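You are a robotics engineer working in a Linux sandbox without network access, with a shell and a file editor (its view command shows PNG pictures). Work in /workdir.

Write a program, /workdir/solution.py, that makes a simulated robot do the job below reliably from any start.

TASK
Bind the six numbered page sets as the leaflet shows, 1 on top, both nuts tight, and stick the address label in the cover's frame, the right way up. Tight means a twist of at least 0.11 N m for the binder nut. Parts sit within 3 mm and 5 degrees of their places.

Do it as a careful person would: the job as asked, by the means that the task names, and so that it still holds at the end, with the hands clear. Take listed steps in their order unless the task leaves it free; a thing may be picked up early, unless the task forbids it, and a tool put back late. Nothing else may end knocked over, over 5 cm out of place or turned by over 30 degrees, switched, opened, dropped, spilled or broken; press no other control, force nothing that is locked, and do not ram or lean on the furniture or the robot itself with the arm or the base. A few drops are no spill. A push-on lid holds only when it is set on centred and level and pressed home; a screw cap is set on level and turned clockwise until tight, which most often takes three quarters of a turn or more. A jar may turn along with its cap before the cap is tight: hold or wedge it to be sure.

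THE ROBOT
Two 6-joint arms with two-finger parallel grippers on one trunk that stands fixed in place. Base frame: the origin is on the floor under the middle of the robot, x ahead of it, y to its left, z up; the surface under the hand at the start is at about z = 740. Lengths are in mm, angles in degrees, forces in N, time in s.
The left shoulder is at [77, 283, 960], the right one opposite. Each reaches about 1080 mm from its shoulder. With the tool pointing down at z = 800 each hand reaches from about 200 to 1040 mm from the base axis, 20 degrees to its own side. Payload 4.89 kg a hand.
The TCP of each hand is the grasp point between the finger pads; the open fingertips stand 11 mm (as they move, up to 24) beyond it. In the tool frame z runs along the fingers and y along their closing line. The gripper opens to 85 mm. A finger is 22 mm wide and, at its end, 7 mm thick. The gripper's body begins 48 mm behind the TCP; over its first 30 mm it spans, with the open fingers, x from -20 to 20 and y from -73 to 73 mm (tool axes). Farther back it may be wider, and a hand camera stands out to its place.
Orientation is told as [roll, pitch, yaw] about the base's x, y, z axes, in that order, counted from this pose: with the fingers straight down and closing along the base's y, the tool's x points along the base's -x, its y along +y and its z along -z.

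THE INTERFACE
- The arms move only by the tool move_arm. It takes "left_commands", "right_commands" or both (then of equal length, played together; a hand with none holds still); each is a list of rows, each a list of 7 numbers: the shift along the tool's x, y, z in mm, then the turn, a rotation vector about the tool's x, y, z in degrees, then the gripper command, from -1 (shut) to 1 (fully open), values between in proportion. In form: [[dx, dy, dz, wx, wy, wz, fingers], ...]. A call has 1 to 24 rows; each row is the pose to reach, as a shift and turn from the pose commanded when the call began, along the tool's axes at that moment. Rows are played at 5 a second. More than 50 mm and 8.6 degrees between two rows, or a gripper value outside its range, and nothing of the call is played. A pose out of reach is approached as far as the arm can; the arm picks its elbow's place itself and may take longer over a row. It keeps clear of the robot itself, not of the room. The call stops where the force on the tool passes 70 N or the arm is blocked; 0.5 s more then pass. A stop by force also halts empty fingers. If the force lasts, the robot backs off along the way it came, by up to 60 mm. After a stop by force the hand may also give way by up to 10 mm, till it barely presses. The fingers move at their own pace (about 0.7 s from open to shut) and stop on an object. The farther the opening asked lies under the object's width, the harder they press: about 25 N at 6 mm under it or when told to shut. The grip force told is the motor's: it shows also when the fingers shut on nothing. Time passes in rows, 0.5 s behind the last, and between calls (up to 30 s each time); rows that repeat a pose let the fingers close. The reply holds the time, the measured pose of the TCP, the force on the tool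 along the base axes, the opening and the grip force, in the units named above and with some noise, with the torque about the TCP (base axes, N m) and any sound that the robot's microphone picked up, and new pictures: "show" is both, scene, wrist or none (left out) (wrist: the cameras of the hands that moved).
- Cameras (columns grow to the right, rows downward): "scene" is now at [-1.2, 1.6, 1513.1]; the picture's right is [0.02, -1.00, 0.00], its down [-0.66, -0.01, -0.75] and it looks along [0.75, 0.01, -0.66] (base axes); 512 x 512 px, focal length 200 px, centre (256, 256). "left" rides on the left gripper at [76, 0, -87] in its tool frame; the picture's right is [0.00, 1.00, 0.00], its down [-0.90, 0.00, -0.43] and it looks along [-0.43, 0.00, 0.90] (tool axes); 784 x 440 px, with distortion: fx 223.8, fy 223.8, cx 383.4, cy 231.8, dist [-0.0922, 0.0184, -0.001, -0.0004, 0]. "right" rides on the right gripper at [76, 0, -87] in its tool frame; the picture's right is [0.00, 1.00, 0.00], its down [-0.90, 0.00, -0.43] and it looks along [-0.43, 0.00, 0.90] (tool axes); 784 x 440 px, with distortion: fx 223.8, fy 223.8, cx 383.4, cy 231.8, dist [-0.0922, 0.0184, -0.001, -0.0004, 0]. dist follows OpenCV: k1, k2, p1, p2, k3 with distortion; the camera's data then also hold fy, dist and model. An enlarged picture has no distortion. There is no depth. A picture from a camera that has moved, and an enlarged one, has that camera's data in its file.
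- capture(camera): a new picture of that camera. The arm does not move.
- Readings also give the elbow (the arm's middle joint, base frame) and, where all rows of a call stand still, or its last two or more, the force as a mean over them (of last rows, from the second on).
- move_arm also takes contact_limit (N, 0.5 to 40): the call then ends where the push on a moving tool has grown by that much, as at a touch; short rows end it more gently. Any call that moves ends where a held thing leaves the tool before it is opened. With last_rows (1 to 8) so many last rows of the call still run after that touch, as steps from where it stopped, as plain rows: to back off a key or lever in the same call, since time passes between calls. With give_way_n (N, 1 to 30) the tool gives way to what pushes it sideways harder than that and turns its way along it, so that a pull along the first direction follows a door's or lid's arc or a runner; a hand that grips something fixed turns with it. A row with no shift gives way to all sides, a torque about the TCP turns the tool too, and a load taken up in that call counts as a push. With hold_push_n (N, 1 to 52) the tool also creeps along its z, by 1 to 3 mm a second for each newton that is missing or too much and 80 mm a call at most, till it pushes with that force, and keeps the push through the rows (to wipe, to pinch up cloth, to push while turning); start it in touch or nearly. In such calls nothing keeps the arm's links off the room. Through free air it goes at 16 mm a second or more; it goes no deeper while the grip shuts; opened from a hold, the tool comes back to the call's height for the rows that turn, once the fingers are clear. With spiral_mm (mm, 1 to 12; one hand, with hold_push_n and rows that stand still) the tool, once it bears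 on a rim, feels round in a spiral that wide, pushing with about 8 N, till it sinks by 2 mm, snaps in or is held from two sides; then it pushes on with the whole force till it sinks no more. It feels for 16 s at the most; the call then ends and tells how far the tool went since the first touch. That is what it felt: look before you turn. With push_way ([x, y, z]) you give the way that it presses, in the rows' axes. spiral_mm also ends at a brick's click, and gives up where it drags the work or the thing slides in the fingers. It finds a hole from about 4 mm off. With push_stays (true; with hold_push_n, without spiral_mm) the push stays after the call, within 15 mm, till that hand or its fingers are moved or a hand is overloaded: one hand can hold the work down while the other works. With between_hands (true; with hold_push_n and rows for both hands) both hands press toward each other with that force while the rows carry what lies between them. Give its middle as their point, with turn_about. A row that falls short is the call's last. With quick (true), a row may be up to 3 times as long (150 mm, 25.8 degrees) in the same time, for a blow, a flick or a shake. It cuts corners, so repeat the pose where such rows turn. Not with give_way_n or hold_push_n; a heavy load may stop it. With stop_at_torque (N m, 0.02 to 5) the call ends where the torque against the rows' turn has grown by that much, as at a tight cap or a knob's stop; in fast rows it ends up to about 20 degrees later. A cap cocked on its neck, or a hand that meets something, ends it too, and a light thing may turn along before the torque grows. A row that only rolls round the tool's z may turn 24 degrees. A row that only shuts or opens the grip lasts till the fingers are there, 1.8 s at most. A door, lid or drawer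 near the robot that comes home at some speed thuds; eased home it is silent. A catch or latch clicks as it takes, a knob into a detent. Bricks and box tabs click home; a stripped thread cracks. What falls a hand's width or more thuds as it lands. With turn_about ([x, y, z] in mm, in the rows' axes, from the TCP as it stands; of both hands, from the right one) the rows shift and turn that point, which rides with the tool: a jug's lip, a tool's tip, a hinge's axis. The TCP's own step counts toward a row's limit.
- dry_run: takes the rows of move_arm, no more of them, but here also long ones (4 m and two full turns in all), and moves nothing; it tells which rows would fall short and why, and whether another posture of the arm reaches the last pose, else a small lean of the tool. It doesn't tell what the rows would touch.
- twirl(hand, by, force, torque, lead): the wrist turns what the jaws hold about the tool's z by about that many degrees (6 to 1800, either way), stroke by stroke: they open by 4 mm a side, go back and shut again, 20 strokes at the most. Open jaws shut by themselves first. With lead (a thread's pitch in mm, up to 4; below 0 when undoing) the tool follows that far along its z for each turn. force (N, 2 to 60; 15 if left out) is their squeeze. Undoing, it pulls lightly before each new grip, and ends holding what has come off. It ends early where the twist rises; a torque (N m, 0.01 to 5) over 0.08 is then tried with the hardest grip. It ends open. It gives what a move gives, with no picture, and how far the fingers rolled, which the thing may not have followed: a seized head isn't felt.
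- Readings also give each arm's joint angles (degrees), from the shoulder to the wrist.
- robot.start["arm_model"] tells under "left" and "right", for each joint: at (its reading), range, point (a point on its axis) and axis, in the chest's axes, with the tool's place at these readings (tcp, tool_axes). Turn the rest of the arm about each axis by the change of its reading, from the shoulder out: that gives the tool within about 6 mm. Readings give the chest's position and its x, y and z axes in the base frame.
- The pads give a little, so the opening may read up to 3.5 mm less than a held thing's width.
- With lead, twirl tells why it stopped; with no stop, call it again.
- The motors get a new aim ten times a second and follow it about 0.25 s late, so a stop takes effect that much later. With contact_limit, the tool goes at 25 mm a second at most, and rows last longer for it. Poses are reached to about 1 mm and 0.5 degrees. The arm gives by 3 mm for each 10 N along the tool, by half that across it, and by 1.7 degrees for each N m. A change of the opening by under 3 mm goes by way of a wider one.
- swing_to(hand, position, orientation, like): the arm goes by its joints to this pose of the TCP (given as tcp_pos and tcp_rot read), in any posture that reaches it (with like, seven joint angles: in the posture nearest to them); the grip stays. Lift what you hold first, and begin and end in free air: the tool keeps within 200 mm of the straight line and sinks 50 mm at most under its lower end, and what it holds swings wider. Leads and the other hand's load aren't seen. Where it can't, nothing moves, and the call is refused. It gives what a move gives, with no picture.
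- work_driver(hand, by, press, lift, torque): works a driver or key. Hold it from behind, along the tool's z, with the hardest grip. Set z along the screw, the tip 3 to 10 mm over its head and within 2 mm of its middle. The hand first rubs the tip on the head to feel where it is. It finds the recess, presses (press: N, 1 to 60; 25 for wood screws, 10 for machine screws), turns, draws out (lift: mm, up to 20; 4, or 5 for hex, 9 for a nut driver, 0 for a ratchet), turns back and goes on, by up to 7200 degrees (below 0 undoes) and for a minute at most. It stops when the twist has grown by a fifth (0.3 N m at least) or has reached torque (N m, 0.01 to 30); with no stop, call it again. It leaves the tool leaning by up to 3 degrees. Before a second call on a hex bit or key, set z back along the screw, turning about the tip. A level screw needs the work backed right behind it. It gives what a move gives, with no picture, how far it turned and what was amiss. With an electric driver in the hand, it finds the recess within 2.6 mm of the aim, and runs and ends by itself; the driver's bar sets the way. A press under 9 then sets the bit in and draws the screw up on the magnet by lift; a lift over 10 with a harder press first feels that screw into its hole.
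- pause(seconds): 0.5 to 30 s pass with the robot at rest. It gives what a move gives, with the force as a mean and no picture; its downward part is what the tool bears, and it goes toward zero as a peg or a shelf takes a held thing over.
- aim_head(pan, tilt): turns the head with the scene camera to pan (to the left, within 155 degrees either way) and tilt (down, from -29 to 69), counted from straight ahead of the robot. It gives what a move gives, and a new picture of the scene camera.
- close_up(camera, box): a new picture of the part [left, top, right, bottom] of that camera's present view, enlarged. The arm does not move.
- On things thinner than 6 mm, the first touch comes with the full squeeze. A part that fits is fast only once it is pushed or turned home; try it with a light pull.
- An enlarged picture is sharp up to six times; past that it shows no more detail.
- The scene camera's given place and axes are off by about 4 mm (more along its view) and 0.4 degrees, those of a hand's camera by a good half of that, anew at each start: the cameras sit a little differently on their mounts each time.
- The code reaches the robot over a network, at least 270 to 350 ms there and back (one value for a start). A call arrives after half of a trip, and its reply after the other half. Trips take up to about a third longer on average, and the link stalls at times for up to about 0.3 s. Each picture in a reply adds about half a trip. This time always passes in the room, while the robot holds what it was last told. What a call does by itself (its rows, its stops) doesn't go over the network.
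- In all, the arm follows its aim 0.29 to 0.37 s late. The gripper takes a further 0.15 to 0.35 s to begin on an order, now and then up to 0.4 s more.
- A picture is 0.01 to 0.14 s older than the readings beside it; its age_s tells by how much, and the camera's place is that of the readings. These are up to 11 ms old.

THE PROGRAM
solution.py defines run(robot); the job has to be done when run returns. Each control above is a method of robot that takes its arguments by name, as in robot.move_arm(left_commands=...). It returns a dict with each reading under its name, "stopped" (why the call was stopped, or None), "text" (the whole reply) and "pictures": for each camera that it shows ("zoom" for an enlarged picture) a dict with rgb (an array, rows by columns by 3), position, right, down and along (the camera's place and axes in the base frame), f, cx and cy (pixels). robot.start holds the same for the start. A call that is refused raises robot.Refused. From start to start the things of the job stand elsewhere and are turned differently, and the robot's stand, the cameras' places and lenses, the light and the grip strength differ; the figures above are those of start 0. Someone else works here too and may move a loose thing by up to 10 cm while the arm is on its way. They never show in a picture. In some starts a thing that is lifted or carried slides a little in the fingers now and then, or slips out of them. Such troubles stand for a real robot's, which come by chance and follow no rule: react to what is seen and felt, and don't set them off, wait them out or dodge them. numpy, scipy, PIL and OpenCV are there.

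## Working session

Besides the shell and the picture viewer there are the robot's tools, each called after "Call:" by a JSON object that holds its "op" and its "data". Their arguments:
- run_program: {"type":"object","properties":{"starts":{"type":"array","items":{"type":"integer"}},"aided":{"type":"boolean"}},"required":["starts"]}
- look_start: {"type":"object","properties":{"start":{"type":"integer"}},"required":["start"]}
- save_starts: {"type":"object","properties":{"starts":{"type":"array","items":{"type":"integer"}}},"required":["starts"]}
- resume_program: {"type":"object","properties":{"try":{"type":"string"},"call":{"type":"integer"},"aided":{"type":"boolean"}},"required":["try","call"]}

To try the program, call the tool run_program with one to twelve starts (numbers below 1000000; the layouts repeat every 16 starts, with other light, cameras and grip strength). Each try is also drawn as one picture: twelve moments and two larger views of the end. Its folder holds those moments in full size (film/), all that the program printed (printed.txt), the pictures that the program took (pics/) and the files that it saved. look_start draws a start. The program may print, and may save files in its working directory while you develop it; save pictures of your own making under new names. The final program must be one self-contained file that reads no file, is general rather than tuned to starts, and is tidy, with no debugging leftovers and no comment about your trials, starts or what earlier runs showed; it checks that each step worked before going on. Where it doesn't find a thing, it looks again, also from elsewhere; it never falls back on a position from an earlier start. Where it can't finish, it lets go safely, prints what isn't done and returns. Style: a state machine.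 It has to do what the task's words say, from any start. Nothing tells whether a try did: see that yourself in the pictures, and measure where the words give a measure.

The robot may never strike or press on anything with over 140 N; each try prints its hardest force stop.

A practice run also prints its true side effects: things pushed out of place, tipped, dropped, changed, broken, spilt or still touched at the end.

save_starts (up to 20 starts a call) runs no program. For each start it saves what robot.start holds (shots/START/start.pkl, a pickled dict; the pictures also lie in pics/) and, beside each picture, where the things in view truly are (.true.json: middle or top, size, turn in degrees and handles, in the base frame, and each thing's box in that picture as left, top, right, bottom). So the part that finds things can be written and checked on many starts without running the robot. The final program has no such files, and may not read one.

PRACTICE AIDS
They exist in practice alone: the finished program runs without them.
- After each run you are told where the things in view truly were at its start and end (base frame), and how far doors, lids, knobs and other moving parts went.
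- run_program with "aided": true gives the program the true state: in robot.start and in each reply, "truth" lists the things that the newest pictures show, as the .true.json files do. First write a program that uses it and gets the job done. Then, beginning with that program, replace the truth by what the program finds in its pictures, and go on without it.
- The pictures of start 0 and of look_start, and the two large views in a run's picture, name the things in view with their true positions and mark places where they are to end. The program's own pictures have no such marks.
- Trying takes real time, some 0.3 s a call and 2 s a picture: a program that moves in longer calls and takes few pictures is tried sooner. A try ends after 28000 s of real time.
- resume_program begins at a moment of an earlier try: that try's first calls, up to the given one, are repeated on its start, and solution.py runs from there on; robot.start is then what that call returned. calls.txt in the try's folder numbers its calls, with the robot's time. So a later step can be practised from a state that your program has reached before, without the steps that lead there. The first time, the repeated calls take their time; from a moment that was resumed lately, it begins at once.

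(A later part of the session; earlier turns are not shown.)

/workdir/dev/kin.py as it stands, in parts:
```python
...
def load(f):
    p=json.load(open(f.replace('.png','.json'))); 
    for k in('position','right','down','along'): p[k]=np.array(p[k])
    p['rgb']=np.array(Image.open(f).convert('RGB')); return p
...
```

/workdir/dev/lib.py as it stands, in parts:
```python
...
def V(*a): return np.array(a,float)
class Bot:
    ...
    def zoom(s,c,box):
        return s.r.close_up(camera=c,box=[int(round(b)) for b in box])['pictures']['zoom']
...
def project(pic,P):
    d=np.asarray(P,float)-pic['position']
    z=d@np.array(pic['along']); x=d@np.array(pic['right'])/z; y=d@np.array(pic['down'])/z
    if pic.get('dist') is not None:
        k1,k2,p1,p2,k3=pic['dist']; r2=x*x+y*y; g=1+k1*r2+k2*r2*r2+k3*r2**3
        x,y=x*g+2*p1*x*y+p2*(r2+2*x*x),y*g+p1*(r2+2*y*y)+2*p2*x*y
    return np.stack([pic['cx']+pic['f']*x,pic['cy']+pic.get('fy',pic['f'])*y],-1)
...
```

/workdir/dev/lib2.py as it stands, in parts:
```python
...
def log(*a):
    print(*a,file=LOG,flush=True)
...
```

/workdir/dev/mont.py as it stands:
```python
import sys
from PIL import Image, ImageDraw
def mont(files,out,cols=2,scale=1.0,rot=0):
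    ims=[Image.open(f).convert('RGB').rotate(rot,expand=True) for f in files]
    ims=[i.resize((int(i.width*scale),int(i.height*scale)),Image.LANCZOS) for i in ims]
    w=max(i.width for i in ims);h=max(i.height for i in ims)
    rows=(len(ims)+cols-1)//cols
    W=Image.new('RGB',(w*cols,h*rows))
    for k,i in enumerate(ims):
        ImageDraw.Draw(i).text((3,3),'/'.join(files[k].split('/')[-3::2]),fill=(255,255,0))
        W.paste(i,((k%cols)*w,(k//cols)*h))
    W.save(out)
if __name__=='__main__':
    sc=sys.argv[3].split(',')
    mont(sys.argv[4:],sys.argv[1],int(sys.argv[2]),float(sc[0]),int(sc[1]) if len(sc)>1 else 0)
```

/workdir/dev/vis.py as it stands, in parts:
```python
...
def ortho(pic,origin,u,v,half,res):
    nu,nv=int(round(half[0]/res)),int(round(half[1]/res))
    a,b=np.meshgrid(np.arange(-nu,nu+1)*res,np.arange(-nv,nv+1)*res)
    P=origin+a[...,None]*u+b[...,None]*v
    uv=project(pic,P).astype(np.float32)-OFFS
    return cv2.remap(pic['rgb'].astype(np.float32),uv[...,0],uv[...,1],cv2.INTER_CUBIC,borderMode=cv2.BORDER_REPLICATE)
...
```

Call:
{"op": "run_program", "data": {"starts": [0,1,2,4,5,7,9,10], "aided": true}}

```text
start 0: the program ran to its end; ended at 34 s after 19 calls; force stops 0; side effects: none; picture: runs/024_start0/film.png
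truly, at the start (base frame, mm): red page set middle [755.0, 290.0, 839.0], turned -90.0 degrees; orange page set middle [857.0, 290.0, 851.0], turned -90.0 degrees; yellow page set middle [687.0, 290.0, 831.0], turned -90.0 degrees; green page set middle [823.0, 290.0, 847.0], turned -90.0 degrees; blue page set middle [721.0, 290.0, 835.0], turned -90.0 degrees; purple page set middle [789.0, 290.0, 843.0], turned -90.0 degrees; front cover middle [891.0, 290.0, 846.0], turned -90.0 degrees; address label middle [882.0, -410.0, 815.0], turned -88.0 degrees; clamp bar middle [695.0, -38.0, 744.0], turned -96.0 degrees; binder nut middle [956.0, -254.0, 746.0], turned -116.0 degrees; binder nut middle [714.0, -234.0, 746.0], turned 123.0 degrees; post binder middle [810.0, 0.0, 818.0], turned -90.0 degrees
truly, at the end (base frame, mm): red page set middle [755.0, 290.0, 839.0], turned -90.0 degrees; orange page set middle [857.0, 290.0, 851.0], turned -90.0 degrees; yellow page set middle [687.0, 290.0, 831.0], turned -90.0 degrees; green page set middle [823.0, 290.0, 847.0], turned -90.0 degrees; blue page set middle [721.0, 290.0, 835.0], turned -90.0 degrees; purple page set middle [789.0, 290.0, 843.0], turned -90.0 degrees; front cover middle [891.0, 290.0, 846.0], turned -90.0 degrees; address label middle [882.0, -410.0, 815.0], turned -88.0 degrees; clamp bar middle [695.0, -38.0, 744.0], turned -96.0 degrees; binder nut middle [956.0, -254.0, 746.0], turned -116.0 degrees; binder nut middle [714.0, -234.0, 746.0], turned 123.0 degrees; post binder middle [810.0, 0.0, 818.0], turned -90.0 degrees; leaflet middle [1083.0, 18.0, 873.0], turned -91.0 degrees

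start 1: the program ran to its end; ended at 34 s after 19 calls; force stops 0; side effects: none; picture: runs/024_start1/film.png
truly, at the start (base frame, mm): red page set middle [805.0, 390.0, 839.0], turned -90.0 degrees; orange page set middle [907.0, 390.0, 851.0], turned -90.0 degrees; yellow page set middle [737.0, 390.0, 831.0], turned -90.0 degrees; green page set middle [873.0, 390.0, 847.0], turned -90.0 degrees; blue page set middle [771.0, 390.0, 835.0], turned -90.0 degrees; purple page set middle [839.0, 390.0, 843.0], turned -90.0 degrees; front cover middle [941.0, 390.0, 846.0], turned -90.0 degrees; address label middle [835.0, -320.0, 815.0], turned -69.0 degrees; clamp bar middle [1001.0, 58.0, 744.0], turned 109.0 degrees; binder nut middle [751.0, -170.0, 746.0], turned -49.0 degrees; binder nut middle [740.0, -15.0, 746.0], turned -126.0 degrees
truly, at the end (base frame, mm): red page set middle [805.0, 390.0, 839.0], turned -90.0 degrees; orange page set middle [907.0, 390.0, 851.0], turned -90.0 degrees; yellow page set middle [737.0, 390.0, 831.0], turned -90.0 degrees; green page set middle [873.0, 390.0, 847.0], turned -90.0 degrees; blue page set middle [771.0, 390.0, 835.0], turned -90.0 degrees; purple page set middle [839.0, 390.0, 843.0], turned -90.0 degrees; front cover middle [941.0, 390.0, 846.0], turned -90.0 degrees; address label middle [835.0, -320.0, 815.0], turned -69.0 degrees; clamp bar middle [1001.0, 58.0, 744.0], turned 109.0 degrees; binder nut middle [751.0, -170.0, 746.0], turned -49.0 degrees; binder nut middle [740.0, -15.0, 746.0], turned -126.0 degrees; post binder middle [860.0, 100.0, 818.0], turned -90.0 degrees; leaflet middle [1165.0, 26.0, 873.0], turned -88.0 degrees; label feeder middle [881.0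, -302.0, 777.0], turned -69.0 degrees

start 2: the program ran to its end; ended at 34 s after 19 calls; force stops 0; side effects: none; picture: runs/024_start2/film.png
truly, at the start (base frame, mm): red page set middle [755.0, 340.0, 839.0], turned -90.0 degrees; orange page set middle [857.0, 340.0, 851.0], turned -90.0 degrees; yellow page set middle [687.0, 340.0, 831.0], turned -90.0 degrees; green page set middle [823.0, 340.0, 847.0], turned -90.0 degrees; blue page set middle [721.0, 340.0, 835.0], turned -90.0 degrees; purple page set middle [789.0, 340.0, 843.0], turned -90.0 degrees; front cover middle [891.0, 340.0, 846.0], turned -90.0 degrees; address label middle [855.0, -332.0, 815.0], turned -94.0 degrees; clamp bar middle [688.0, 8.0, 744.0], turned -98.0 degrees; binder nut middle [933.0, -111.0, 746.0], turned -97.0 degrees; binder nut middle [792.0, -148.0, 746.0], turned 69.0 degrees; post binder middle [810.0, 50.0, 818.0], turned -90.0 degrees
truly, at the end (base frame, mm): red page set middle [755.0, 340.0, 839.0], turned -90.0 degrees; orange page set middle [857.0, 340.0, 851.0], turned -90.0 degrees; yellow page set middle [687.0, 340.0, 831.0], turned -90.0 degrees; green page set middle [823.0, 340.0, 847.0], turned -90.0 degrees; blue page set middle [721.0, 340.0, 835.0], turned -90.0 degrees; purple page set middle [789.0, 340.0, 843.0], turned -90.0 degrees; front cover middle [891.0, 340.0, 846.0], turned -90.0 degrees; address label middle [855.0, -332.0, 815.0], turned -94.0 degrees; clamp bar middle [688.0, 8.0, 744.0], turned -98.0 degrees; binder nut middle [933.0, -111.0, 746.0], turned -97.0 degrees; binder nut middle [792.0, -148.0, 746.0], turned 69.0 degrees; post binder middle [810.0, 50.0, 818.0], turned -90.0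 degrees; leaflet middle [1117.0, -16.0, 873.0], turned -80.0 degrees; label feeder middle [904.0, -336.0, 777.0], turned -94.0 degrees

start 4: the program ran to its end; ended at 33 s after 19 calls; force stops 0; side effects: none; picture: runs/024_start4/film.png
truly, at the start (base frame, mm): red page set middle [755.0, 290.0, 839.0], turned -90.0 degrees; orange page set middle [857.0, 290.0, 851.0], turned -90.0 degrees; yellow page set middle [687.0, 290.0, 831.0], turned -90.0 degrees; green page set middle [823.0, 290.0, 847.0], turned -90.0 degrees; blue page set middle [721.0, 290.0, 835.0], turned -90.0 degrees; purple page set middle [789.0, 290.0, 843.0], turned -90.0 degrees; front cover middle [891.0, 290.0, 846.0], turned -90.0 degrees; address label middle [872.0, -302.0, 815.0], turned -59.0 degrees; clamp bar middle [772.0, -367.0, 744.0], turned -105.0 degrees; binder nut middle [679.0, -270.0, 746.0], turned 58.0 degrees; binder nut middle [678.0, -109.0, 746.0], turned 84.0 degrees; post binder middle [810.0, 0.0, 818.0], turned -90.0 degrees; label feeder middle [914.0, -277.0, 777.0], turned -59.0 degrees
truly, at the end (base frame, mm): red page set middle [755.0, 290.0, 839.0], turned -90.0 degrees; orange page set middle [857.0, 290.0, 851.0], turned -90.0 degrees; yellow page set middle [687.0, 290.0, 831.0], turned -90.0 degrees; green page set middle [823.0, 290.0, 847.0], turned -90.0 degrees; blue page set middle [721.0, 290.0, 835.0], turned -90.0 degrees; purple page set middle [789.0, 290.0, 843.0], turned -90.0 degrees; front cover middle [891.0, 290.0, 846.0], turned -90.0 degrees; address label middle [872.0, -302.0, 815.0], turned -59.0 degrees; clamp bar middle [772.0, -367.0, 744.0], turned -105.0 degrees; binder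 nut middle [679.0, -270.0, 746.0], turned 58.0 degrees; binder nut middle [678.0, -109.0, 746.0], turned 84.0 degrees; post binder middle [810.0, 0.0, 818.0], turned -90.0 degrees; leaflet middle [1156.0, 87.0, 873.0], turned -79.0 degrees; label feeder middle [914.0, -277.0, 777.0], turned -59.0 degrees

start 5: the program ran to its end; ended at 34 s after 19 calls; force stops 0; side effects: none; picture: runs/024_start5/film.png
truly, at the start (base frame, mm): red page set middle [755.0, 290.0, 839.0], turned -90.0 degrees; orange page set middle [857.0, 290.0, 851.0], turned -90.0 degrees; yellow page set middle [687.0, 290.0, 831.0], turned -90.0 degrees; green page set middle [823.0, 290.0, 847.0], turned -90.0 degrees; blue page set middle [721.0, 290.0, 835.0], turned -90.0 degrees; purple page set middle [789.0, 290.0, 843.0], turned -90.0 degrees; front cover middle [891.0, 290.0, 846.0], turned -90.0 degrees; address label middle [889.0, -350.0, 815.0], turned -112.0 degrees; clamp bar middle [840.0, -222.0, 744.0], turned -5.0 degrees; binder nut middle [714.0, -103.0, 746.0], turned -109.0 degrees; binder nut middle [653.0, -236.0, 746.0], turned 125.0 degrees; post binder middle [810.0, 0.0, 818.0], turned -90.0 degrees
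truly, at the end (base frame, mm): red page set middle [755.0, 290.0, 839.0], turned -90.0 degrees; orange page set middle [857.0, 290.0, 851.0], turned -90.0 degrees; yellow page set middle [687.0, 290.0, 831.0], turned -90.0 degrees; green page set middle [823.0, 290.0, 847.0], turned -90.0 degrees; blue page set middle [721.0, 290.0, 835.0], turned -90.0 degrees; purple page set middle [789.0, 290.0, 843.0], turned -90.0 degrees; front cover middle [891.0, 290.0, 846.0], turned -90.0 degrees; address label middle [889.0, -350.0, 815.0], turned -112.0 degrees; clamp bar middle [840.0, -222.0, 744.0], turned -5.0 degrees; binder nut middle [714.0, -103.0, 746.0], turned -109.0 degrees; binder nut middle [653.0, -236.0, 746.0], turned 125.0 degrees; post binder middle [810.0, 0.0, 818.0], turned -90.0 degrees; leaflet middle [1137.0, 75.0, 873.0], turned -71.0 degrees; label feeder middle [934.0, -369.0, 777.0], turned -112.0 degrees

start 7: the program ran to its end; ended at 36 s after 19 calls; force stops 0; side effects: none; picture: runs/024_start7/film.png
truly, at the start (base frame, mm): red page set middle [755.0, 340.0, 839.0], turned -90.0 degrees; orange page set middle [857.0, 340.0, 851.0], turned -90.0 degrees; yellow page set middle [687.0, 340.0, 831.0], turned -90.0 degrees; green page set middle [823.0, 340.0, 847.0], turned -90.0 degrees; blue page set middle [721.0, 340.0, 835.0], turned -90.0 degrees; purple page set middle [789.0, 340.0, 843.0], turned -90.0 degrees; front cover middle [891.0, 340.0, 846.0], turned -90.0 degrees; address label middle [771.0, -290.0, 815.0], turned -98.0 degrees; clamp bar middle [705.0, 33.0, 744.0], turned 58.0 degrees; binder nut middle [778.0, -123.0, 746.0], turned 94.0 degrees; binder nut middle [726.0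, -78.0, 746.0], turned -35.0 degrees; post binder middle [810.0, 50.0, 818.0], turned -90.0 degrees
truly, at the end (base frame, mm): red page set middle [755.0, 340.0, 839.0], turned -90.0 degrees; orange page set middle [857.0, 340.0, 851.0], turned -90.0 degrees; yellow page set middle [687.0, 340.0, 831.0], turned -90.0 degrees; green page set middle [823.0, 340.0, 847.0], turned -90.0 degrees; blue page set middle [721.0, 340.0, 835.0], turned -90.0 degrees; purple page set middle [789.0, 340.0, 843.0], turned -90.0 degrees; front cover middle [891.0, 340.0, 846.0], turned -90.0 degrees; address label middle [771.0, -290.0, 815.0], turned -98.0 degrees; clamp bar middle [705.0, 33.0, 744.0], turned 58.0 degrees; binder nut middle [778.0, -123.0, 746.0], turned 94.0 degrees; binder nut middle [726.0, -78.0, 746.0], turned -35.0 degrees; post binder middle [810.0, 50.0, 818.0], turned -90.0 degrees; leaflet middle [1032.0, -91.0, 873.0], turned -96.0 degrees; label feeder middle [820.0, -297.0, 777.0], turned -98.0 degrees

start 9: the program ran to its end; ended at 35 s after 19 calls; force stops 0; side effects: none; picture: runs/024_start9/film.png
truly, at the start (base frame, mm): red page set middle [755.0, 290.0, 839.0], turned -90.0 degrees; orange page set middle [857.0, 290.0, 851.0], turned -90.0 degrees; yellow page set middle [687.0, 290.0, 831.0], turned -90.0 degrees; green page set middle [823.0, 290.0, 847.0], turned -90.0 degrees; blue page set middle [721.0, 290.0, 835.0], turned -90.0 degrees; purple page set middle [789.0, 290.0, 843.0], turned -90.0 degrees; front cover middle [891.0, 290.0, 846.0], turned -90.0 degrees; address label middle [874.0, -375.0, 815.0], turned -105.0 degrees; clamp bar middle [712.0, -232.0, 744.0], turned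 72.0 degrees; binder nut middle [816.0, -231.0, 746.0], turned -80.0 degrees; binder nut middle [752.0, -391.0, 746.0], turned -8.0 degrees; post binder middle [810.0, 0.0, 818.0], turned -90.0 degrees
truly, at the end (base frame, mm): red page set middle [755.0, 290.0, 839.0], turned -90.0 degrees; orange page set middle [857.0, 290.0, 851.0], turned -90.0 degrees; yellow page set middle [687.0, 290.0, 831.0], turned -90.0 degrees; green page set middle [823.0, 290.0, 847.0], turned -90.0 degrees; blue page set middle [721.0, 290.0, 835.0], turned -90.0 degrees; purple page set middle [789.0, 290.0, 843.0], turned -90.0 degrees; front cover middle [891.0, 290.0, 846.0], turned -90.0 degrees; address label middle [874.0, -375.0, 815.0], turned -105.0 degrees; clamp bar middle [712.0, -232.0, 744.0], turned 72.0 degrees; binder nut middle [816.0, -231.0, 746.0], turned -80.0 degrees; binder nut middle [752.0, -391.0, 746.0], turned -8.0 degrees; post binder middle [810.0, 0.0, 818.0], turned -90.0 degrees; leaflet middle [1115.0, -70.0, 873.0], turned -109.0 degrees; label feeder middle [921.0, -388.0, 777.0], turned -105.0 degrees

start 10: the program ran to its end; ended at 36 s after 19 calls; force stops 0; side effects: none; picture: runs/024_start10/film.png
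truly, at the start (base frame, mm): red page set middle [755.0, 90.0, 839.0], turned -90.0 degrees; orange page set middle [857.0, 90.0, 851.0], turned -90.0 degrees; yellow page set middle [687.0, 90.0, 831.0], turned -90.0 degrees; green page set middle [823.0, 90.0, 847.0], turned -90.0 degrees; blue page set middle [721.0, 90.0, 835.0], turned -90.0 degrees; purple page set middle [789.0, 90.0, 843.0], turned -90.0 degrees; front cover middle [891.0, 90.0, 846.0], turned -90.0 degrees; address label middle [743.0, -595.0, 815.0], turned -75.0 degrees; clamp bar middle [931.0, -78.0, 744.0], turned 104.0 degrees; binder nut middle [843.0, -450.0, 746.0], turned -95.0 degrees; binder nut middle [765.0, -377.0, 746.0], turned 75.0 degrees; post binder middle [810.0, -200.0, 818.0], turned -90.0 degrees
truly, at the end (base frame, mm): red page set middle [755.0, 90.0, 839.0], turned -90.0 degrees; orange page set middle [857.0, 90.0, 851.0], turned -90.0 degrees; yellow page set middle [687.0, 90.0, 831.0], turned -90.0 degrees; green page set middle [823.0, 90.0, 847.0], turned -90.0 degrees; blue page set middle [721.0, 90.0, 835.0], turned -90.0 degrees; purple page set middle [789.0, 90.0, 843.0], turned -90.0 degrees; front cover middle [891.0, 90.0, 846.0], turned -90.0 degrees; address label middle [743.0, -595.0, 815.0], turned -75.0 degrees; clamp bar middle [931.0, -78.0, 744.0], turned 104.0 degrees; binder nut middle [843.0, -450.0, 746.0], turned -95.0 degrees; binder nut middle [765.0, -377.0, 746.0], turned 75.0 degrees; post binder middle [810.0, -200.0, 818.0], turned -90.0 degrees; leaflet middle [1147.0, -293.0, 873.0], turned -85.0 degrees
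```

```bash
cd /workdir; python3 dev/mont.py pics/m.png 3 0.8 $(ls runs/024_start1/pics/*zoom.png)
```

```text
(no output)
```

View /workdir/pics/m.png

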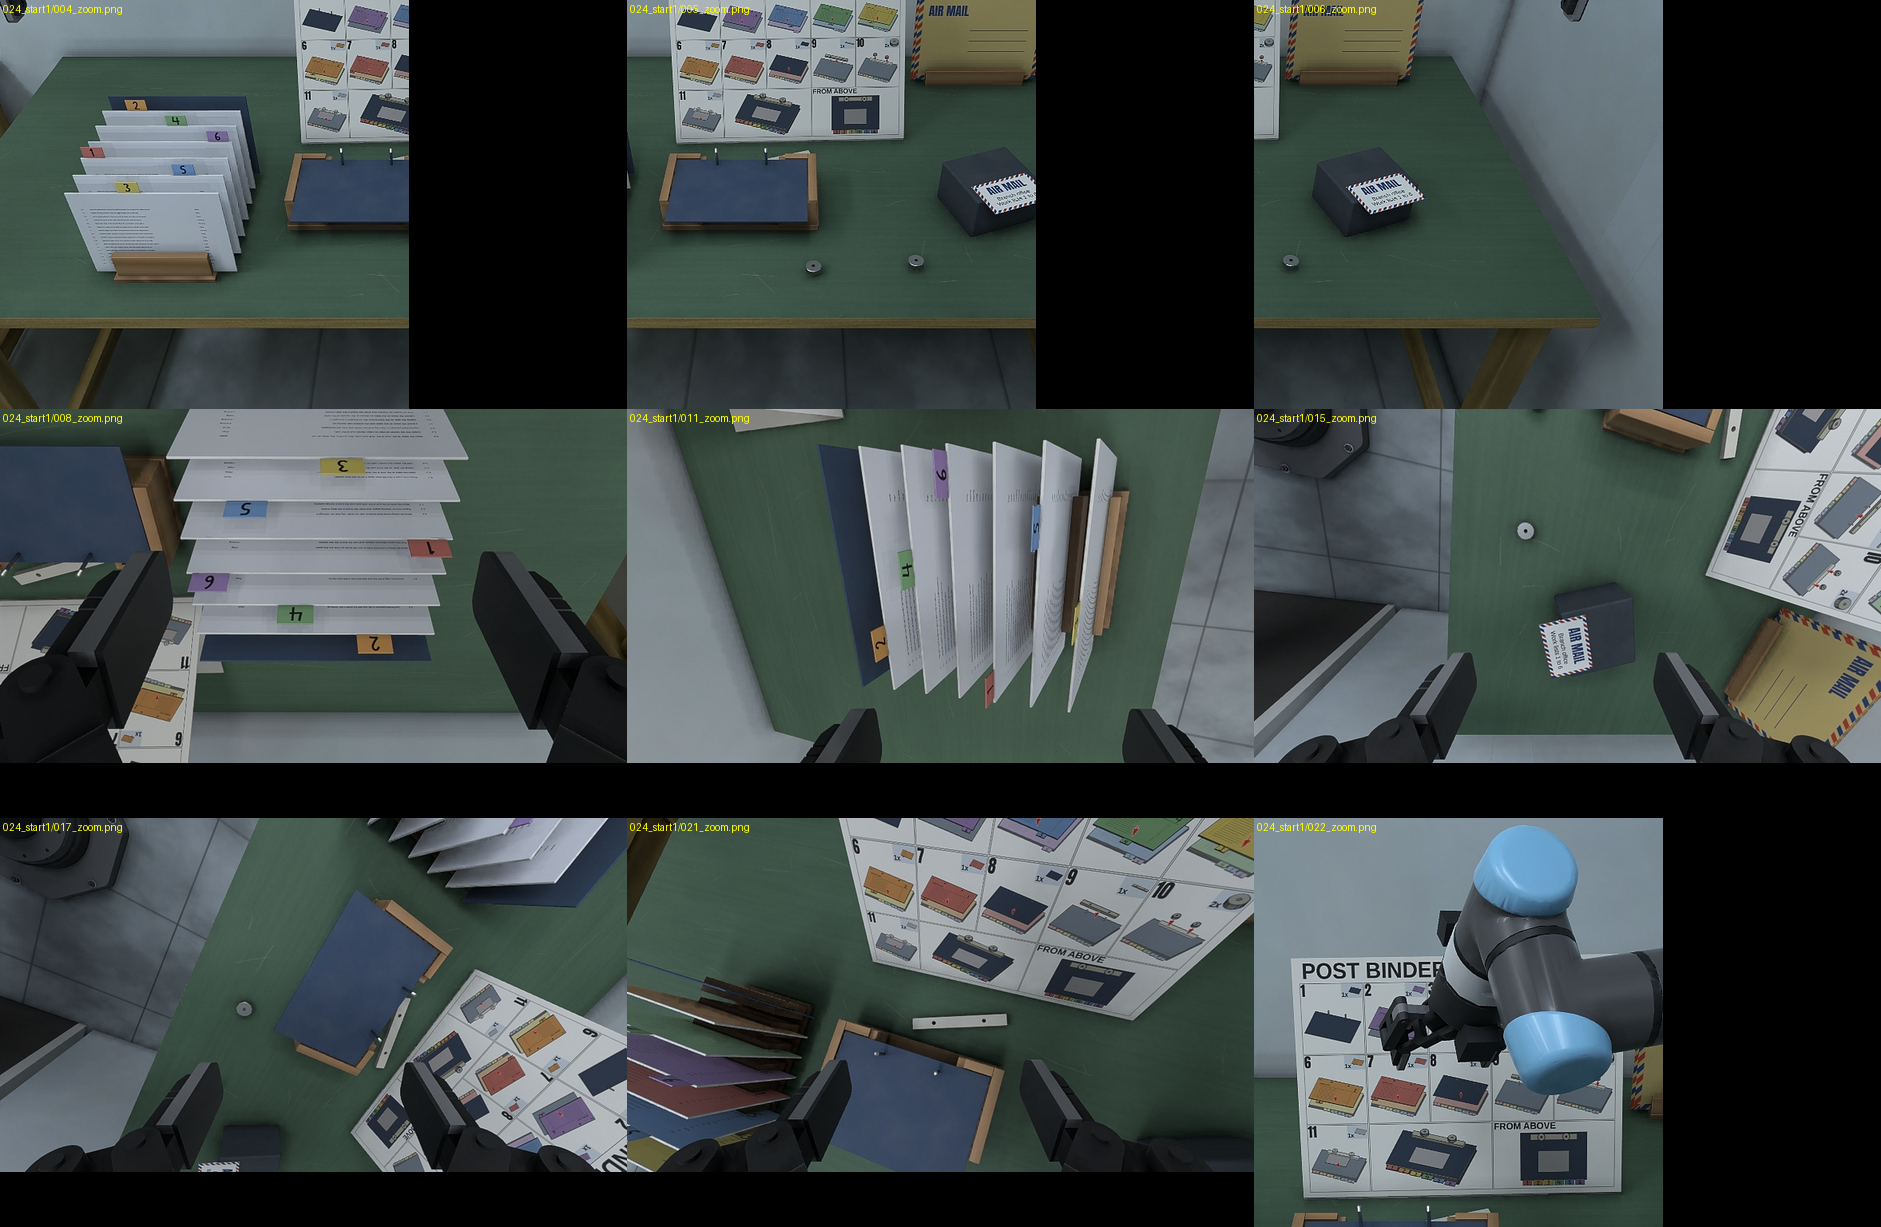

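Call:
{"op": "run_program", "data": {"starts": [19,22,24,27,28,29,30,31], "aided": true}}

```text
start 19: the program ran to its end; ended at 34 s after 19 calls; force stops 0; side effects: none; picture: runs/025_start19/film.png
truly, at the start (base frame, mm): red page set middle [755.0, 290.0, 839.0], turned -90.0 degrees; orange page set middle [857.0, 290.0, 851.0], turned -90.0 degrees; yellow page set middle [687.0, 290.0, 831.0], turned -90.0 degrees; green page set middle [823.0, 290.0, 847.0], turned -90.0 degrees; blue page set middle [721.0, 290.0, 835.0], turned -90.0 degrees; purple page set middle [789.0, 290.0, 843.0], turned -90.0 degrees; front cover middle [891.0, 290.0, 846.0], turned -90.0 degrees; address label middle [869.0, -389.0, 815.0], turned -84.0 degrees; clamp bar middle [921.0, -261.0, 744.0], turned -22.0 degrees; binder nut middle [721.0, -178.0, 746.0], turned 172.0 degrees; binder nut middle [788.0, -243.0, 746.0], turned 129.0 degrees; post binder middle [810.0, 0.0, 818.0], turned -90.0 degrees
truly, at the end (base frame, mm): red page set middle [755.0, 290.0, 839.0], turned -90.0 degrees; orange page set middle [857.0, 290.0, 851.0], turned -90.0 degrees; yellow page set middle [687.0, 290.0, 831.0], turned -90.0 degrees; green page set middle [823.0, 290.0, 847.0], turned -90.0 degrees; blue page set middle [721.0, 290.0, 835.0], turned -90.0 degrees; purple page set middle [789.0, 290.0, 843.0], turned -90.0 degrees; front cover middle [891.0, 290.0, 846.0], turned -90.0 degrees; address label middle [869.0, -389.0, 815.0], turned -84.0 degrees; clamp bar middle [921.0, -261.0, 744.0], turned -22.0 degrees; binder nut middle [721.0, -178.0, 746.0], turned 172.0 degrees; binder nut middle [788.0, -243.0, 746.0], turned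 129.0 degrees; post binder middle [810.0, 0.0, 818.0], turned -90.0 degrees; leaflet middle [1085.0, 50.0, 873.0], turned -90.0 degrees; label feeder middle [918.0, -384.0, 777.0], turned -84.0 degrees

start 22: the program ran to its end; ended at 33 s after 19 calls; force stops 0; side effects: none; picture: runs/025_start22/film.png
truly, at the start (base frame, mm): red page set middle [755.0, 340.0, 839.0], turned -90.0 degrees; orange page set middle [857.0, 340.0, 851.0], turned -90.0 degrees; yellow page set middle [687.0, 340.0, 831.0], turned -90.0 degrees; green page set middle [823.0, 340.0, 847.0], turned -90.0 degrees; blue page set middle [721.0, 340.0, 835.0], turned -90.0 degrees; purple page set middle [789.0, 340.0, 843.0], turned -90.0 degrees; front cover middle [891.0, 340.0, 846.0], turned -90.0 degrees; address label middle [810.0, -345.0, 815.0], turned -94.0 degrees; clamp bar middle [864.0, -174.0, 744.0], turned 7.0 degrees; binder nut middle [826.0, -108.0, 746.0], turned -107.0 degrees; binder nut middle [849.0, -242.0, 746.0], turned -44.0 degrees
truly, at the end (base frame, mm): red page set middle [755.0, 340.0, 839.0], turned -90.0 degrees; orange page set middle [857.0, 340.0, 851.0], turned -90.0 degrees; yellow page set middle [687.0, 340.0, 831.0], turned -90.0 degrees; green page set middle [823.0, 340.0, 847.0], turned -90.0 degrees; blue page set middle [721.0, 340.0, 835.0], turned -90.0 degrees; purple page set middle [789.0, 340.0, 843.0], turned -90.0 degrees; front cover middle [891.0, 340.0, 846.0], turned -90.0 degrees; address label middle [810.0, -345.0, 815.0], turned -94.0 degrees; clamp bar middle [864.0, -174.0, 744.0], turned 7.0 degrees; binder nut middle [826.0, -108.0, 746.0], turned -107.0 degrees; binder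 nut middle [849.0, -242.0, 746.0], turned -44.0 degrees; post binder middle [810.0, 50.0, 818.0], turned -90.0 degrees; leaflet middle [1105.0, 98.0, 873.0], turned -106.0 degrees; label feeder middle [858.0, -349.0, 777.0], turned -94.0 degrees

start 24: the program ran to its end; ended at 35 s after 19 calls; force stops 0; side effects: none; picture: runs/025_start24/film.png
truly, at the start (base frame, mm): red page set middle [755.0, 340.0, 839.0], turned -90.0 degrees; orange page set middle [857.0, 340.0, 851.0], turned -90.0 degrees; yellow page set middle [687.0, 340.0, 831.0], turned -90.0 degrees; green page set middle [823.0, 340.0, 847.0], turned -90.0 degrees; blue page set middle [721.0, 340.0, 835.0], turned -90.0 degrees; purple page set middle [789.0, 340.0, 843.0], turned -90.0 degrees; front cover middle [891.0, 340.0, 846.0], turned -90.0 degrees; address label middle [851.0, -256.0, 815.0], turned -104.0 degrees; clamp bar middle [682.0, -250.0, 744.0], turned -51.0 degrees; binder nut middle [889.0, -137.0, 746.0], turned -102.0 degrees; binder nut middle [722.0, -109.0, 746.0], turned 57.0 degrees; post binder middle [810.0, 50.0, 818.0], turned -90.0 degrees
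truly, at the end (base frame, mm): red page set middle [755.0, 340.0, 839.0], turned -90.0 degrees; orange page set middle [857.0, 340.0, 851.0], turned -90.0 degrees; yellow page set middle [687.0, 340.0, 831.0], turned -90.0 degrees; green page set middle [823.0, 340.0, 847.0], turned -90.0 degrees; blue page set middle [721.0, 340.0, 835.0], turned -90.0 degrees; purple page set middle [789.0, 340.0, 843.0], turned -90.0 degrees; front cover middle [891.0, 340.0, 846.0], turned -90.0 degrees; address label middle [851.0, -256.0, 815.0], turned -104.0 degrees; clamp bar middle [682.0, -250.0, 744.0], turned -51.0 degrees; binder nut middle [722.0, -109.0, 746.0], turned 57.0 degrees; post binder middle [810.0, 50.0, 818.0], turned -90.0 degrees; leaflet middle [1099.0, -66.0, 873.0], turned -87.0 degrees; label feeder middle [899.0, -268.0, 777.0], turned -104.0 degrees

start 27: the program ran to its end; ended at 34 s after 19 calls; force stops 0; side effects: none; picture: runs/025_start27/film.png
truly, at the start (base frame, mm): red page set middle [805.0, 240.0, 839.0], turned -90.0 degrees; orange page set middle [907.0, 240.0, 851.0], turned -90.0 degrees; yellow page set middle [737.0, 240.0, 831.0], turned -90.0 degrees; green page set middle [873.0, 240.0, 847.0], turned -90.0 degrees; blue page set middle [771.0, 240.0, 835.0], turned -90.0 degrees; purple page set middle [839.0, 240.0, 843.0], turned -90.0 degrees; front cover middle [941.0, 240.0, 846.0], turned -90.0 degrees; address label middle [751.0, -423.0, 815.0], turned -68.0 degrees; clamp bar middle [940.0, -258.0, 744.0], turned -20.0 degrees; binder nut middle [722.0, -149.0, 746.0], turned -34.0 degrees; binder nut middle [788.0, -271.0, 746.0], turned 89.0 degrees; post binder middle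 [860.0, -50.0, 818.0], turned -90.0 degrees
truly, at the end (base frame, mm): red page set middle [805.0, 240.0, 839.0], turned -90.0 degrees; orange page set middle [907.0, 240.0, 851.0], turned -90.0 degrees; yellow page set middle [737.0, 240.0, 831.0], turned -90.0 degrees; green page set middle [873.0, 240.0, 847.0], turned -90.0 degrees; blue page set middle [771.0, 240.0, 835.0], turned -90.0 degrees; purple page set middle [839.0, 240.0, 843.0], turned -90.0 degrees; front cover middle [941.0, 240.0, 846.0], turned -90.0 degrees; address label middle [751.0, -423.0, 815.0], turned -68.0 degrees; clamp bar middle [940.0, -258.0, 744.0], turned -20.0 degrees; binder nut middle [722.0, -149.0, 746.0], turned -34.0 degrees; binder nut middle [788.0, -271.0, 746.0], turned 89.0 degrees; post binder middle [860.0, -50.0, 818.0], turned -90.0 degrees; leaflet middle [1203.0, 7.0, 873.0], turned -101.0 degrees; label feeder middle [797.0, -404.0, 777.0], turned -68.0 degrees

start 28: the program ran to its end; ended at 33 s after 19 calls; force stops 0; side effects: none; picture: runs/025_start28/film.png
truly, at the start (base frame, mm): red page set middle [755.0, 340.0, 839.0], turned -90.0 degrees; orange page set middle [857.0, 340.0, 851.0], turned -90.0 degrees; yellow page set middle [687.0, 340.0, 831.0], turned -90.0 degrees; green page set middle [823.0, 340.0, 847.0], turned -90.0 degrees; blue page set middle [721.0, 340.0, 835.0], turned -90.0 degrees; purple page set middle [789.0, 340.0, 843.0], turned -90.0 degrees; front cover middle [891.0, 340.0, 846.0], turned -90.0 degrees; address label middle [876.0, -252.0, 815.0], turned -89.0 degrees; clamp bar middle [752.0, -114.0, 744.0], turned 1.0 degrees; binder nut middle [832.0, -223.0, 746.0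], turned 29.0 degrees; binder nut middle [716.0, -287.0, 746.0], turned 124.0 degrees
truly, at the end (base frame, mm): red page set middle [755.0, 340.0, 839.0], turned -90.0 degrees; orange page set middle [857.0, 340.0, 851.0], turned -90.0 degrees; yellow page set middle [687.0, 340.0, 831.0], turned -90.0 degrees; green page set middle [823.0, 340.0, 847.0], turned -90.0 degrees; blue page set middle [721.0, 340.0, 835.0], turned -90.0 degrees; purple page set middle [789.0, 340.0, 843.0], turned -90.0 degrees; front cover middle [891.0, 340.0, 846.0], turned -90.0 degrees; address label middle [876.0, -252.0, 815.0], turned -89.0 degrees; clamp bar middle [752.0, -114.0, 744.0], turned 1.0 degrees; binder nut middle [832.0, -223.0, 746.0], turned 29.0 degrees; binder nut middle [716.0, -287.0, 746.0], turned 124.0 degrees; post binder middle [810.0, 50.0, 818.0], turned -90.0 degrees; leaflet middle [1054.0, 141.0, 873.0], turned -90.0 degrees; label feeder middle [925.0, -251.0, 777.0], turned -89.0 degrees

start 29: the program ran to its end; ended at 33 s after 19 calls; force stops 0; side effects: none; picture: runs/025_start29/film.png
truly, at the start (base frame, mm): red page set middle [755.0, 290.0, 839.0], turned -90.0 degrees; orange page set middle [857.0, 290.0, 851.0], turned -90.0 degrees; yellow page set middle [687.0, 290.0, 831.0], turned -90.0 degrees; green page set middle [823.0, 290.0, 847.0], turned -90.0 degrees; blue page set middle [721.0, 290.0, 835.0], turned -90.0 degrees; purple page set middle [789.0, 290.0, 843.0], turned -90.0 degrees; front cover middle [891.0, 290.0, 846.0], turned -90.0 degrees; address label middle [786.0, -387.0, 815.0], turned -98.0 degrees; clamp bar middle [656.0, -106.0, 744.0], turned -123.0 degrees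; binder nut middle [846.0, -174.0, 746.0], turned -74.0 degrees; binder nut middle [850.0, -261.0, 746.0], turned -40.0 degrees
truly, at the end (base frame, mm): red page set middle [755.0, 290.0, 839.0], turned -90.0 degrees; orange page set middle [857.0, 290.0, 851.0], turned -90.0 degrees; yellow page set middle [687.0, 290.0, 831.0], turned -90.0 degrees; green page set middle [823.0, 290.0, 847.0], turned -90.0 degrees; blue page set middle [721.0, 290.0, 835.0], turned -90.0 degrees; purple page set middle [789.0, 290.0, 843.0], turned -90.0 degrees; front cover middle [891.0, 290.0, 846.0], turned -90.0 degrees; address label middle [786.0, -387.0, 815.0], turned -98.0 degrees; clamp bar middle [656.0, -106.0, 744.0], turned -123.0 degrees; binder nut middle [846.0, -174.0, 746.0], turned -74.0 degrees; binder nut middle [850.0, -261.0, 746.0], turned -40.0 degrees; post binder middle [810.0, 0.0, 818.0], turned -90.0 degrees; leaflet middle [1092.0, 68.0, 873.0], turned -85.0 degrees; label feeder middle [834.0, -394.0, 777.0], turned -98.0 degrees

start 30: the program ran to its end; ended at 35 s after 19 calls; force stops 0; side effects: none; picture: runs/025_start30/film.png
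truly, at the start (base frame, mm): red page set middle [805.0, 190.0, 839.0], turned -90.0 degrees; orange page set middle [907.0, 190.0, 851.0], turned -90.0 degrees; yellow page set middle [737.0, 190.0, 831.0], turned -90.0 degrees; green page set middle [873.0, 190.0, 847.0], turned -90.0 degrees; blue page set middle [771.0, 190.0, 835.0], turned -90.0 degrees; purple page set middle [839.0, 190.0, 843.0], turned -90.0 degrees; front cover middle [941.0, 190.0, 846.0], turned -90.0 degrees; address label middle [724.0, -498.0, 815.0], turned -78.0 degrees; clamp bar middle [945.0, -340.0, 744.0], turned 67.0 degrees; binder nut middle [702.0, -345.0, 746.0], turned 89.0 degrees; binder nut middle [806.0, -264.0, 746.0], turned -93.0 degrees; post binder middle [860.0, -100.0, 818.0], turned -90.0 degrees
truly, at the end (base frame, mm): red page set middle [805.0, 190.0, 839.0], turned -90.0 degrees; orange page set middle [907.0, 190.0, 851.0], turned -90.0 degrees; yellow page set middle [737.0, 190.0, 831.0], turned -90.0 degrees; green page set middle [873.0, 190.0, 847.0], turned -90.0 degrees; blue page set middle [771.0, 190.0, 835.0], turned -90.0 degrees; purple page set middle [839.0, 190.0, 843.0], turned -90.0 degrees; front cover middle [941.0, 190.0, 846.0], turned -90.0 degrees; clamp bar middle [945.0, -340.0, 744.0], turned 67.0 degrees; binder nut middle [702.0, -345.0, 746.0], turned 89.0 degrees; binder nut middle [806.0, -264.0, 746.0], turned -93.0 degrees; post binder middle [860.0, -100.0, 818.0], turned -90.0 degrees; leaflet middle [1165.0, -19.0, 873.0], turned -70.0 degrees

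start 31: the program ran to its end; ended at 34 s after 19 calls; force stops 0; side effects: none; picture: runs/025_start31/film.png
truly, at the start (base frame, mm): red page set middle [755.0, 190.0, 839.0], turned -90.0 degrees; orange page set middle [857.0, 190.0, 851.0], turned -90.0 degrees; yellow page set middle [687.0, 190.0, 831.0], turned -90.0 degrees; green page set middle [823.0, 190.0, 847.0], turned -90.0 degrees; blue page set middle [721.0, 190.0, 835.0], turned -90.0 degrees; purple page set middle [789.0, 190.0, 843.0], turned -90.0 degrees; front cover middle [891.0, 190.0, 846.0], turned -90.0 degrees; address label middle [846.0, -418.0, 815.0], turned -75.0 degrees; clamp bar middle [707.0, -574.0, 744.0], turned -107.0 degrees; binder nut middle [771.0, -440.0, 746.0], turned -177.0 degrees; binder nut middle [771.0, -379.0, 746.0], turned 120.0 degrees; post binder middle [810.0, -100.0, 818.0], turned -90.0 degrees
truly, at the end (base frame, mm): red page set middle [755.0, 190.0, 839.0], turned -90.0 degrees; orange page set middle [857.0, 190.0, 851.0], turned -90.0 degrees; yellow page set middle [687.0, 190.0, 831.0], turned -90.0 degrees; green page set middle [823.0, 190.0, 847.0], turned -90.0 degrees; blue page set middle [721.0, 190.0, 835.0], turned -90.0 degrees; purple page set middle [789.0, 190.0, 843.0], turned -90.0 degrees; front cover middle [891.0, 190.0, 846.0], turned -90.0 degrees; address label middle [846.0, -418.0, 815.0], turned -75.0 degrees; clamp bar middle [707.0, -574.0, 744.0], turned -107.0 degrees; binder nut middle [771.0, -440.0, 746.0], turned -177.0 degrees; binder nut middle [771.0, -379.0, 746.0], turned 120.0 degrees; post binder middle [810.0, -100.0, 818.0], turned -90.0 degrees; leaflet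 middle [1118.0, -41.0, 873.0], turned -109.0 degrees; label feeder middle [894.0, -405.0, 777.0], turned -75.0 degrees
```

```bash
cd /workdir; cat > dev/truth.py <<'E'
import glob
# layout: label, nuts, bar, binder, leaflet
L={0:((882,-410,-88),[(714,-234),(956,-254)],(695,-38,-96),(810,0),(1083,18,-91)),
1:((835,-320,-69),[(740,-15),(751,-170)],(1001,58,109),(860,100),(1165,26,-88)),
2:((855,-332,-94),[(792,-148),(933,-111)],(688,8,-98),(810,50),(1117,-16,-80)),
3:((869,-389,-84),[(721,-178),(788,-243)],(921,-261,-22),(810,0),(1085,50,-90)),
4:((872,-302,-59),[(678,-109),(679,-270)],(772,-367,-105),(810,0),(1156,87,-79)),
5:((889,-350,-112),[(653,-236),(714,-103)],(840,-222,-5),(810,0),(1137,75,-71)),
6:((810,-345,-94),[(826,-108),(849,-242)],(864,-174,7),(810,50),(1105,98,-106)),
7:((771,-290,-98),[(726,-78),(778,-123)],(705,33,58),(810,50),(1032,-91,-96)),
8:((851,-256,-104),[(722,-109),(889,-136)],(683,-249,-51),(810,50),(1099,-66,-87)),
9:((874,-375,-105),[(752,-391),(816,-231)],(712,-232,72),(810,0),(1115,-70,-109)),
10:((743,-595,-75),[(765,-377),(843,-450)],(931,-78,104),(810,-200),(1147,-293,-85)),
11:((751,-423,-68),[(722,-148),(788,-271)],(940,-258,-20),(860,-50),(1203,7,-101)),
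12:((876,-253,-89),[(715,-287),(832,-223)],(752,-115,1),(810,50),(1054,141,-90)),
13:((786,-387,-98),[(846,-174),(850,-261)],(656,-106,-123),(810,0),(1092,68,-85)),
14:((724,-498,-78),[(702,-345),(807,-263)],(945,-340,67),(860,-100),(1165,-19,-70)),
15:((847,-417,-75),[(771,-440),(771,-378)],(707,-574,-107),(810,-100),(1118,-41,-109))}
SURV={int(d.split('start')[1])%16:sorted(glob.glob(d+'/pics/*zoom.png')) for d in glob.glob('/workdir/runs/024_*')+glob.glob('/workdir/runs/025_*')}
E
cd dev; cat > t1.py <<'E'
from vis import *
from truth import *
np.set_printoptions(precision=2,suppress=True,linewidth=200)
def col(pic,P,r=2):
    u,v=project(pic,P); u,v=int(u),int(v)
    if not(r<=u<pic['rgb'].shape[1]-r and r<=v<pic['rgb'].shape[0]-r): return np.full(3,np.nan)
    return np.median(pic['rgb'][v-r:v+r+1,u-r:u+r+1].reshape(-1,3),0)
ims=[]
for s in range(16):
    lab,nuts,bar,B,lf=L[s]; fs=SURV[s]
    out=[]
    for k in (1,3,5):
        pic=load(fs[k]); l=np.log(cv2.blur(pic['rgb'].astype(np.float32),(3,3))+10); g=l[...,1]-(l[...,0]+l[...,2])/2
        out.append((np.percentile(g[g>0.17],[10,50,90]),np.median(pic['rgb'][g>0.17],0)))
    print(s,*out)
    pic=load(fs[3]); K=V(B[0]-123,B[1]+290,0)
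    w=col(pic,K+V(0,60,888))
    print('    white',w,[ (lambda c:(c[[0,2]]-c[1]).round(2).tolist()+[round(float(c.mean()),2)])(np.log((col(pic,K+V(34*sl+3,87-35*n+11,905+4*sl))+10)/(w+10))) for n,sl in enumerate((2,5,0,4,1,3))]) if s%4==0 else 0
    ims.append(ortho(load(fs[1]),V(860,-100,745),-Y,-X,(400,290),1.7).clip(0,255).astype(np.uint8))
Image.fromarray(np.vstack([np.hstack(ims[i:i+4]) for i in range(0,16,4)])).save('../pics/m.png')
E
python3 t1.py | sed 's/array//g'
```

```text
0 (([0.2 , 0.2 , 0.21]), ([63., 81., 64.])) (([0.2 , 0.2 , 0.21]), ([60., 79., 65.])) (([0.2 , 0.22, 0.23]), ([51., 75., 66.]))
    white [128. 134. 139.] [[0.05, -0.16, -0.6], [0.3, -0.51, -0.3], [0.11, -0.62, -0.21], [-0.23, -0.32, -0.25], [-0.22, 0.2, -0.1], [0.2, 0.28, -0.09]]
1 (([0.2 , 0.21, 0.22]), ([54., 75., 64.])) (([0.2 , 0.2 , 0.21]), ([60., 79., 66.])) (([0.18, 0.19, 0.2 ]), ([62., 83., 72.]))
2 (([0.21, 0.22, 0.23]), ([70., 94., 76.])) (([0.2 , 0.21, 0.22]), ([ 81., 104.,  84.])) (([0.19, 0.21, 0.22]), ([70., 90., 73.]))
3 (([0.2 , 0.21, 0.22]), ([63., 79., 62.])) (([0.21, 0.22, 0.22]), ([ 80., 104.,  82.])) (([0.2 , 0.21, 0.22]), ([65., 88., 74.]))
4 (([0.2 , 0.21, 0.22]), ([72., 90., 71.])) (([0.22, 0.23, 0.24]), ([74., 97., 76.])) (([0.19, 0.21, 0.22]), ([67., 86., 68.]))
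    white [156. 163. 163.] [[0.51, -0.12, -0.41], [0.29, -0.55, -0.26], [0.1, -0.63, -0.24], [-0.21, -0.32, -0.24], [-0.21, 0.2, -0.16], [0.2, 0.26, -0.14]]
5 (([0.21, 0.23, 0.24]), ([65., 82., 60.])) (([0.22, 0.23, 0.24]), ([67., 85., 63.])) (([0.2 , 0.23, 0.25]), ([58., 75., 56.]))
6 (([0.21, 0.22, 0.22]), ([68., 87., 68.])) (([0.2 , 0.21, 0.22]), ([ 84., 105.,  82.])) (([0.19, 0.21, 0.22]), ([76., 97., 77.]))
7 (([0.22, 0.23, 0.23]), ([59., 77., 60.])) (([0.2 , 0.21, 0.22]), ([58., 74., 58.])) (([0.21, 0.22, 0.24]), ([51., 70., 56.]))
8 (([0.19, 0.2 , 0.21]), ([60., 77., 61.])) (([0.19, 0.2 , 0.21]), ([72., 92., 75.])) (([0.19, 0.2 , 0.21]), ([55., 70., 56.]))
    white [151. 155. 159.] [[0.52, -0.1, -0.4], [0.32, -0.52, -0.29], [0.1, -0.63, -0.2], [-0.22, -0.32, -0.3], [-0.2, 0.21, -0.17], [0.2, 0.28, -0.16]]
9 (([0.2 , 0.21, 0.22]), ([54., 72., 59.])) (([0.22, 0.23, 0.24]), ([52., 75., 63.])) (([0.19, 0.2 , 0.22]), ([54., 71., 58.]))
10 (([0.21, 0.22, 0.23]), ([55., 77., 64.])) (([0.21, 0.22, 0.23]), ([54., 73., 60.])) (([0.2 , 0.21, 0.22]), ([53., 71., 58.]))
11 (([0.2 , 0.21, 0.22]), ([71., 93., 75.])) (([0.22, 0.23, 0.23]), ([70., 95., 78.])) (([0.2 , 0.22, 0.23]), ([64., 87., 71.]))
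12 (([0.19, 0.2 , 0.21]), ([68., 92., 78.])) (([0.21, 0.22, 0.22]), ([69., 98., 85.])) (([0.19, 0.2 , 0.21]), ([67., 91., 78.]))
    white [136. 153. 167.] [[0.52, -0.12, -0.43], [0.32, -0.53, -0.23], [0.1, -0.63, -0.15], [-0.23, -0.32, -0.13], [-0.21, 0.19, -0.02], [0.2, 0.26, 0.02]]
13 (([0.18, 0.19, 0.2 ]), ([66., 81., 64.])) (([0.2 , 0.21, 0.22]), ([58., 79., 66.])) (([0.19, 0.2 , 0.21]), ([60., 78., 65.]))
14 (([0.19, 0.2 , 0.2 ]), ([61., 77., 61.])) (([0.19, 0.2 , 0.21]), ([64., 78., 60.])) (([0.19, 0.21, 0.22]), ([58., 74., 58.]))
15 (([0.2 , 0.21, 0.22]), ([67., 88., 71.])) (([0.19, 0.19, 0.2 ]), ([63., 78., 63.])) (([0.19, 0.21, 0.22]), ([67., 88., 73.]))
```

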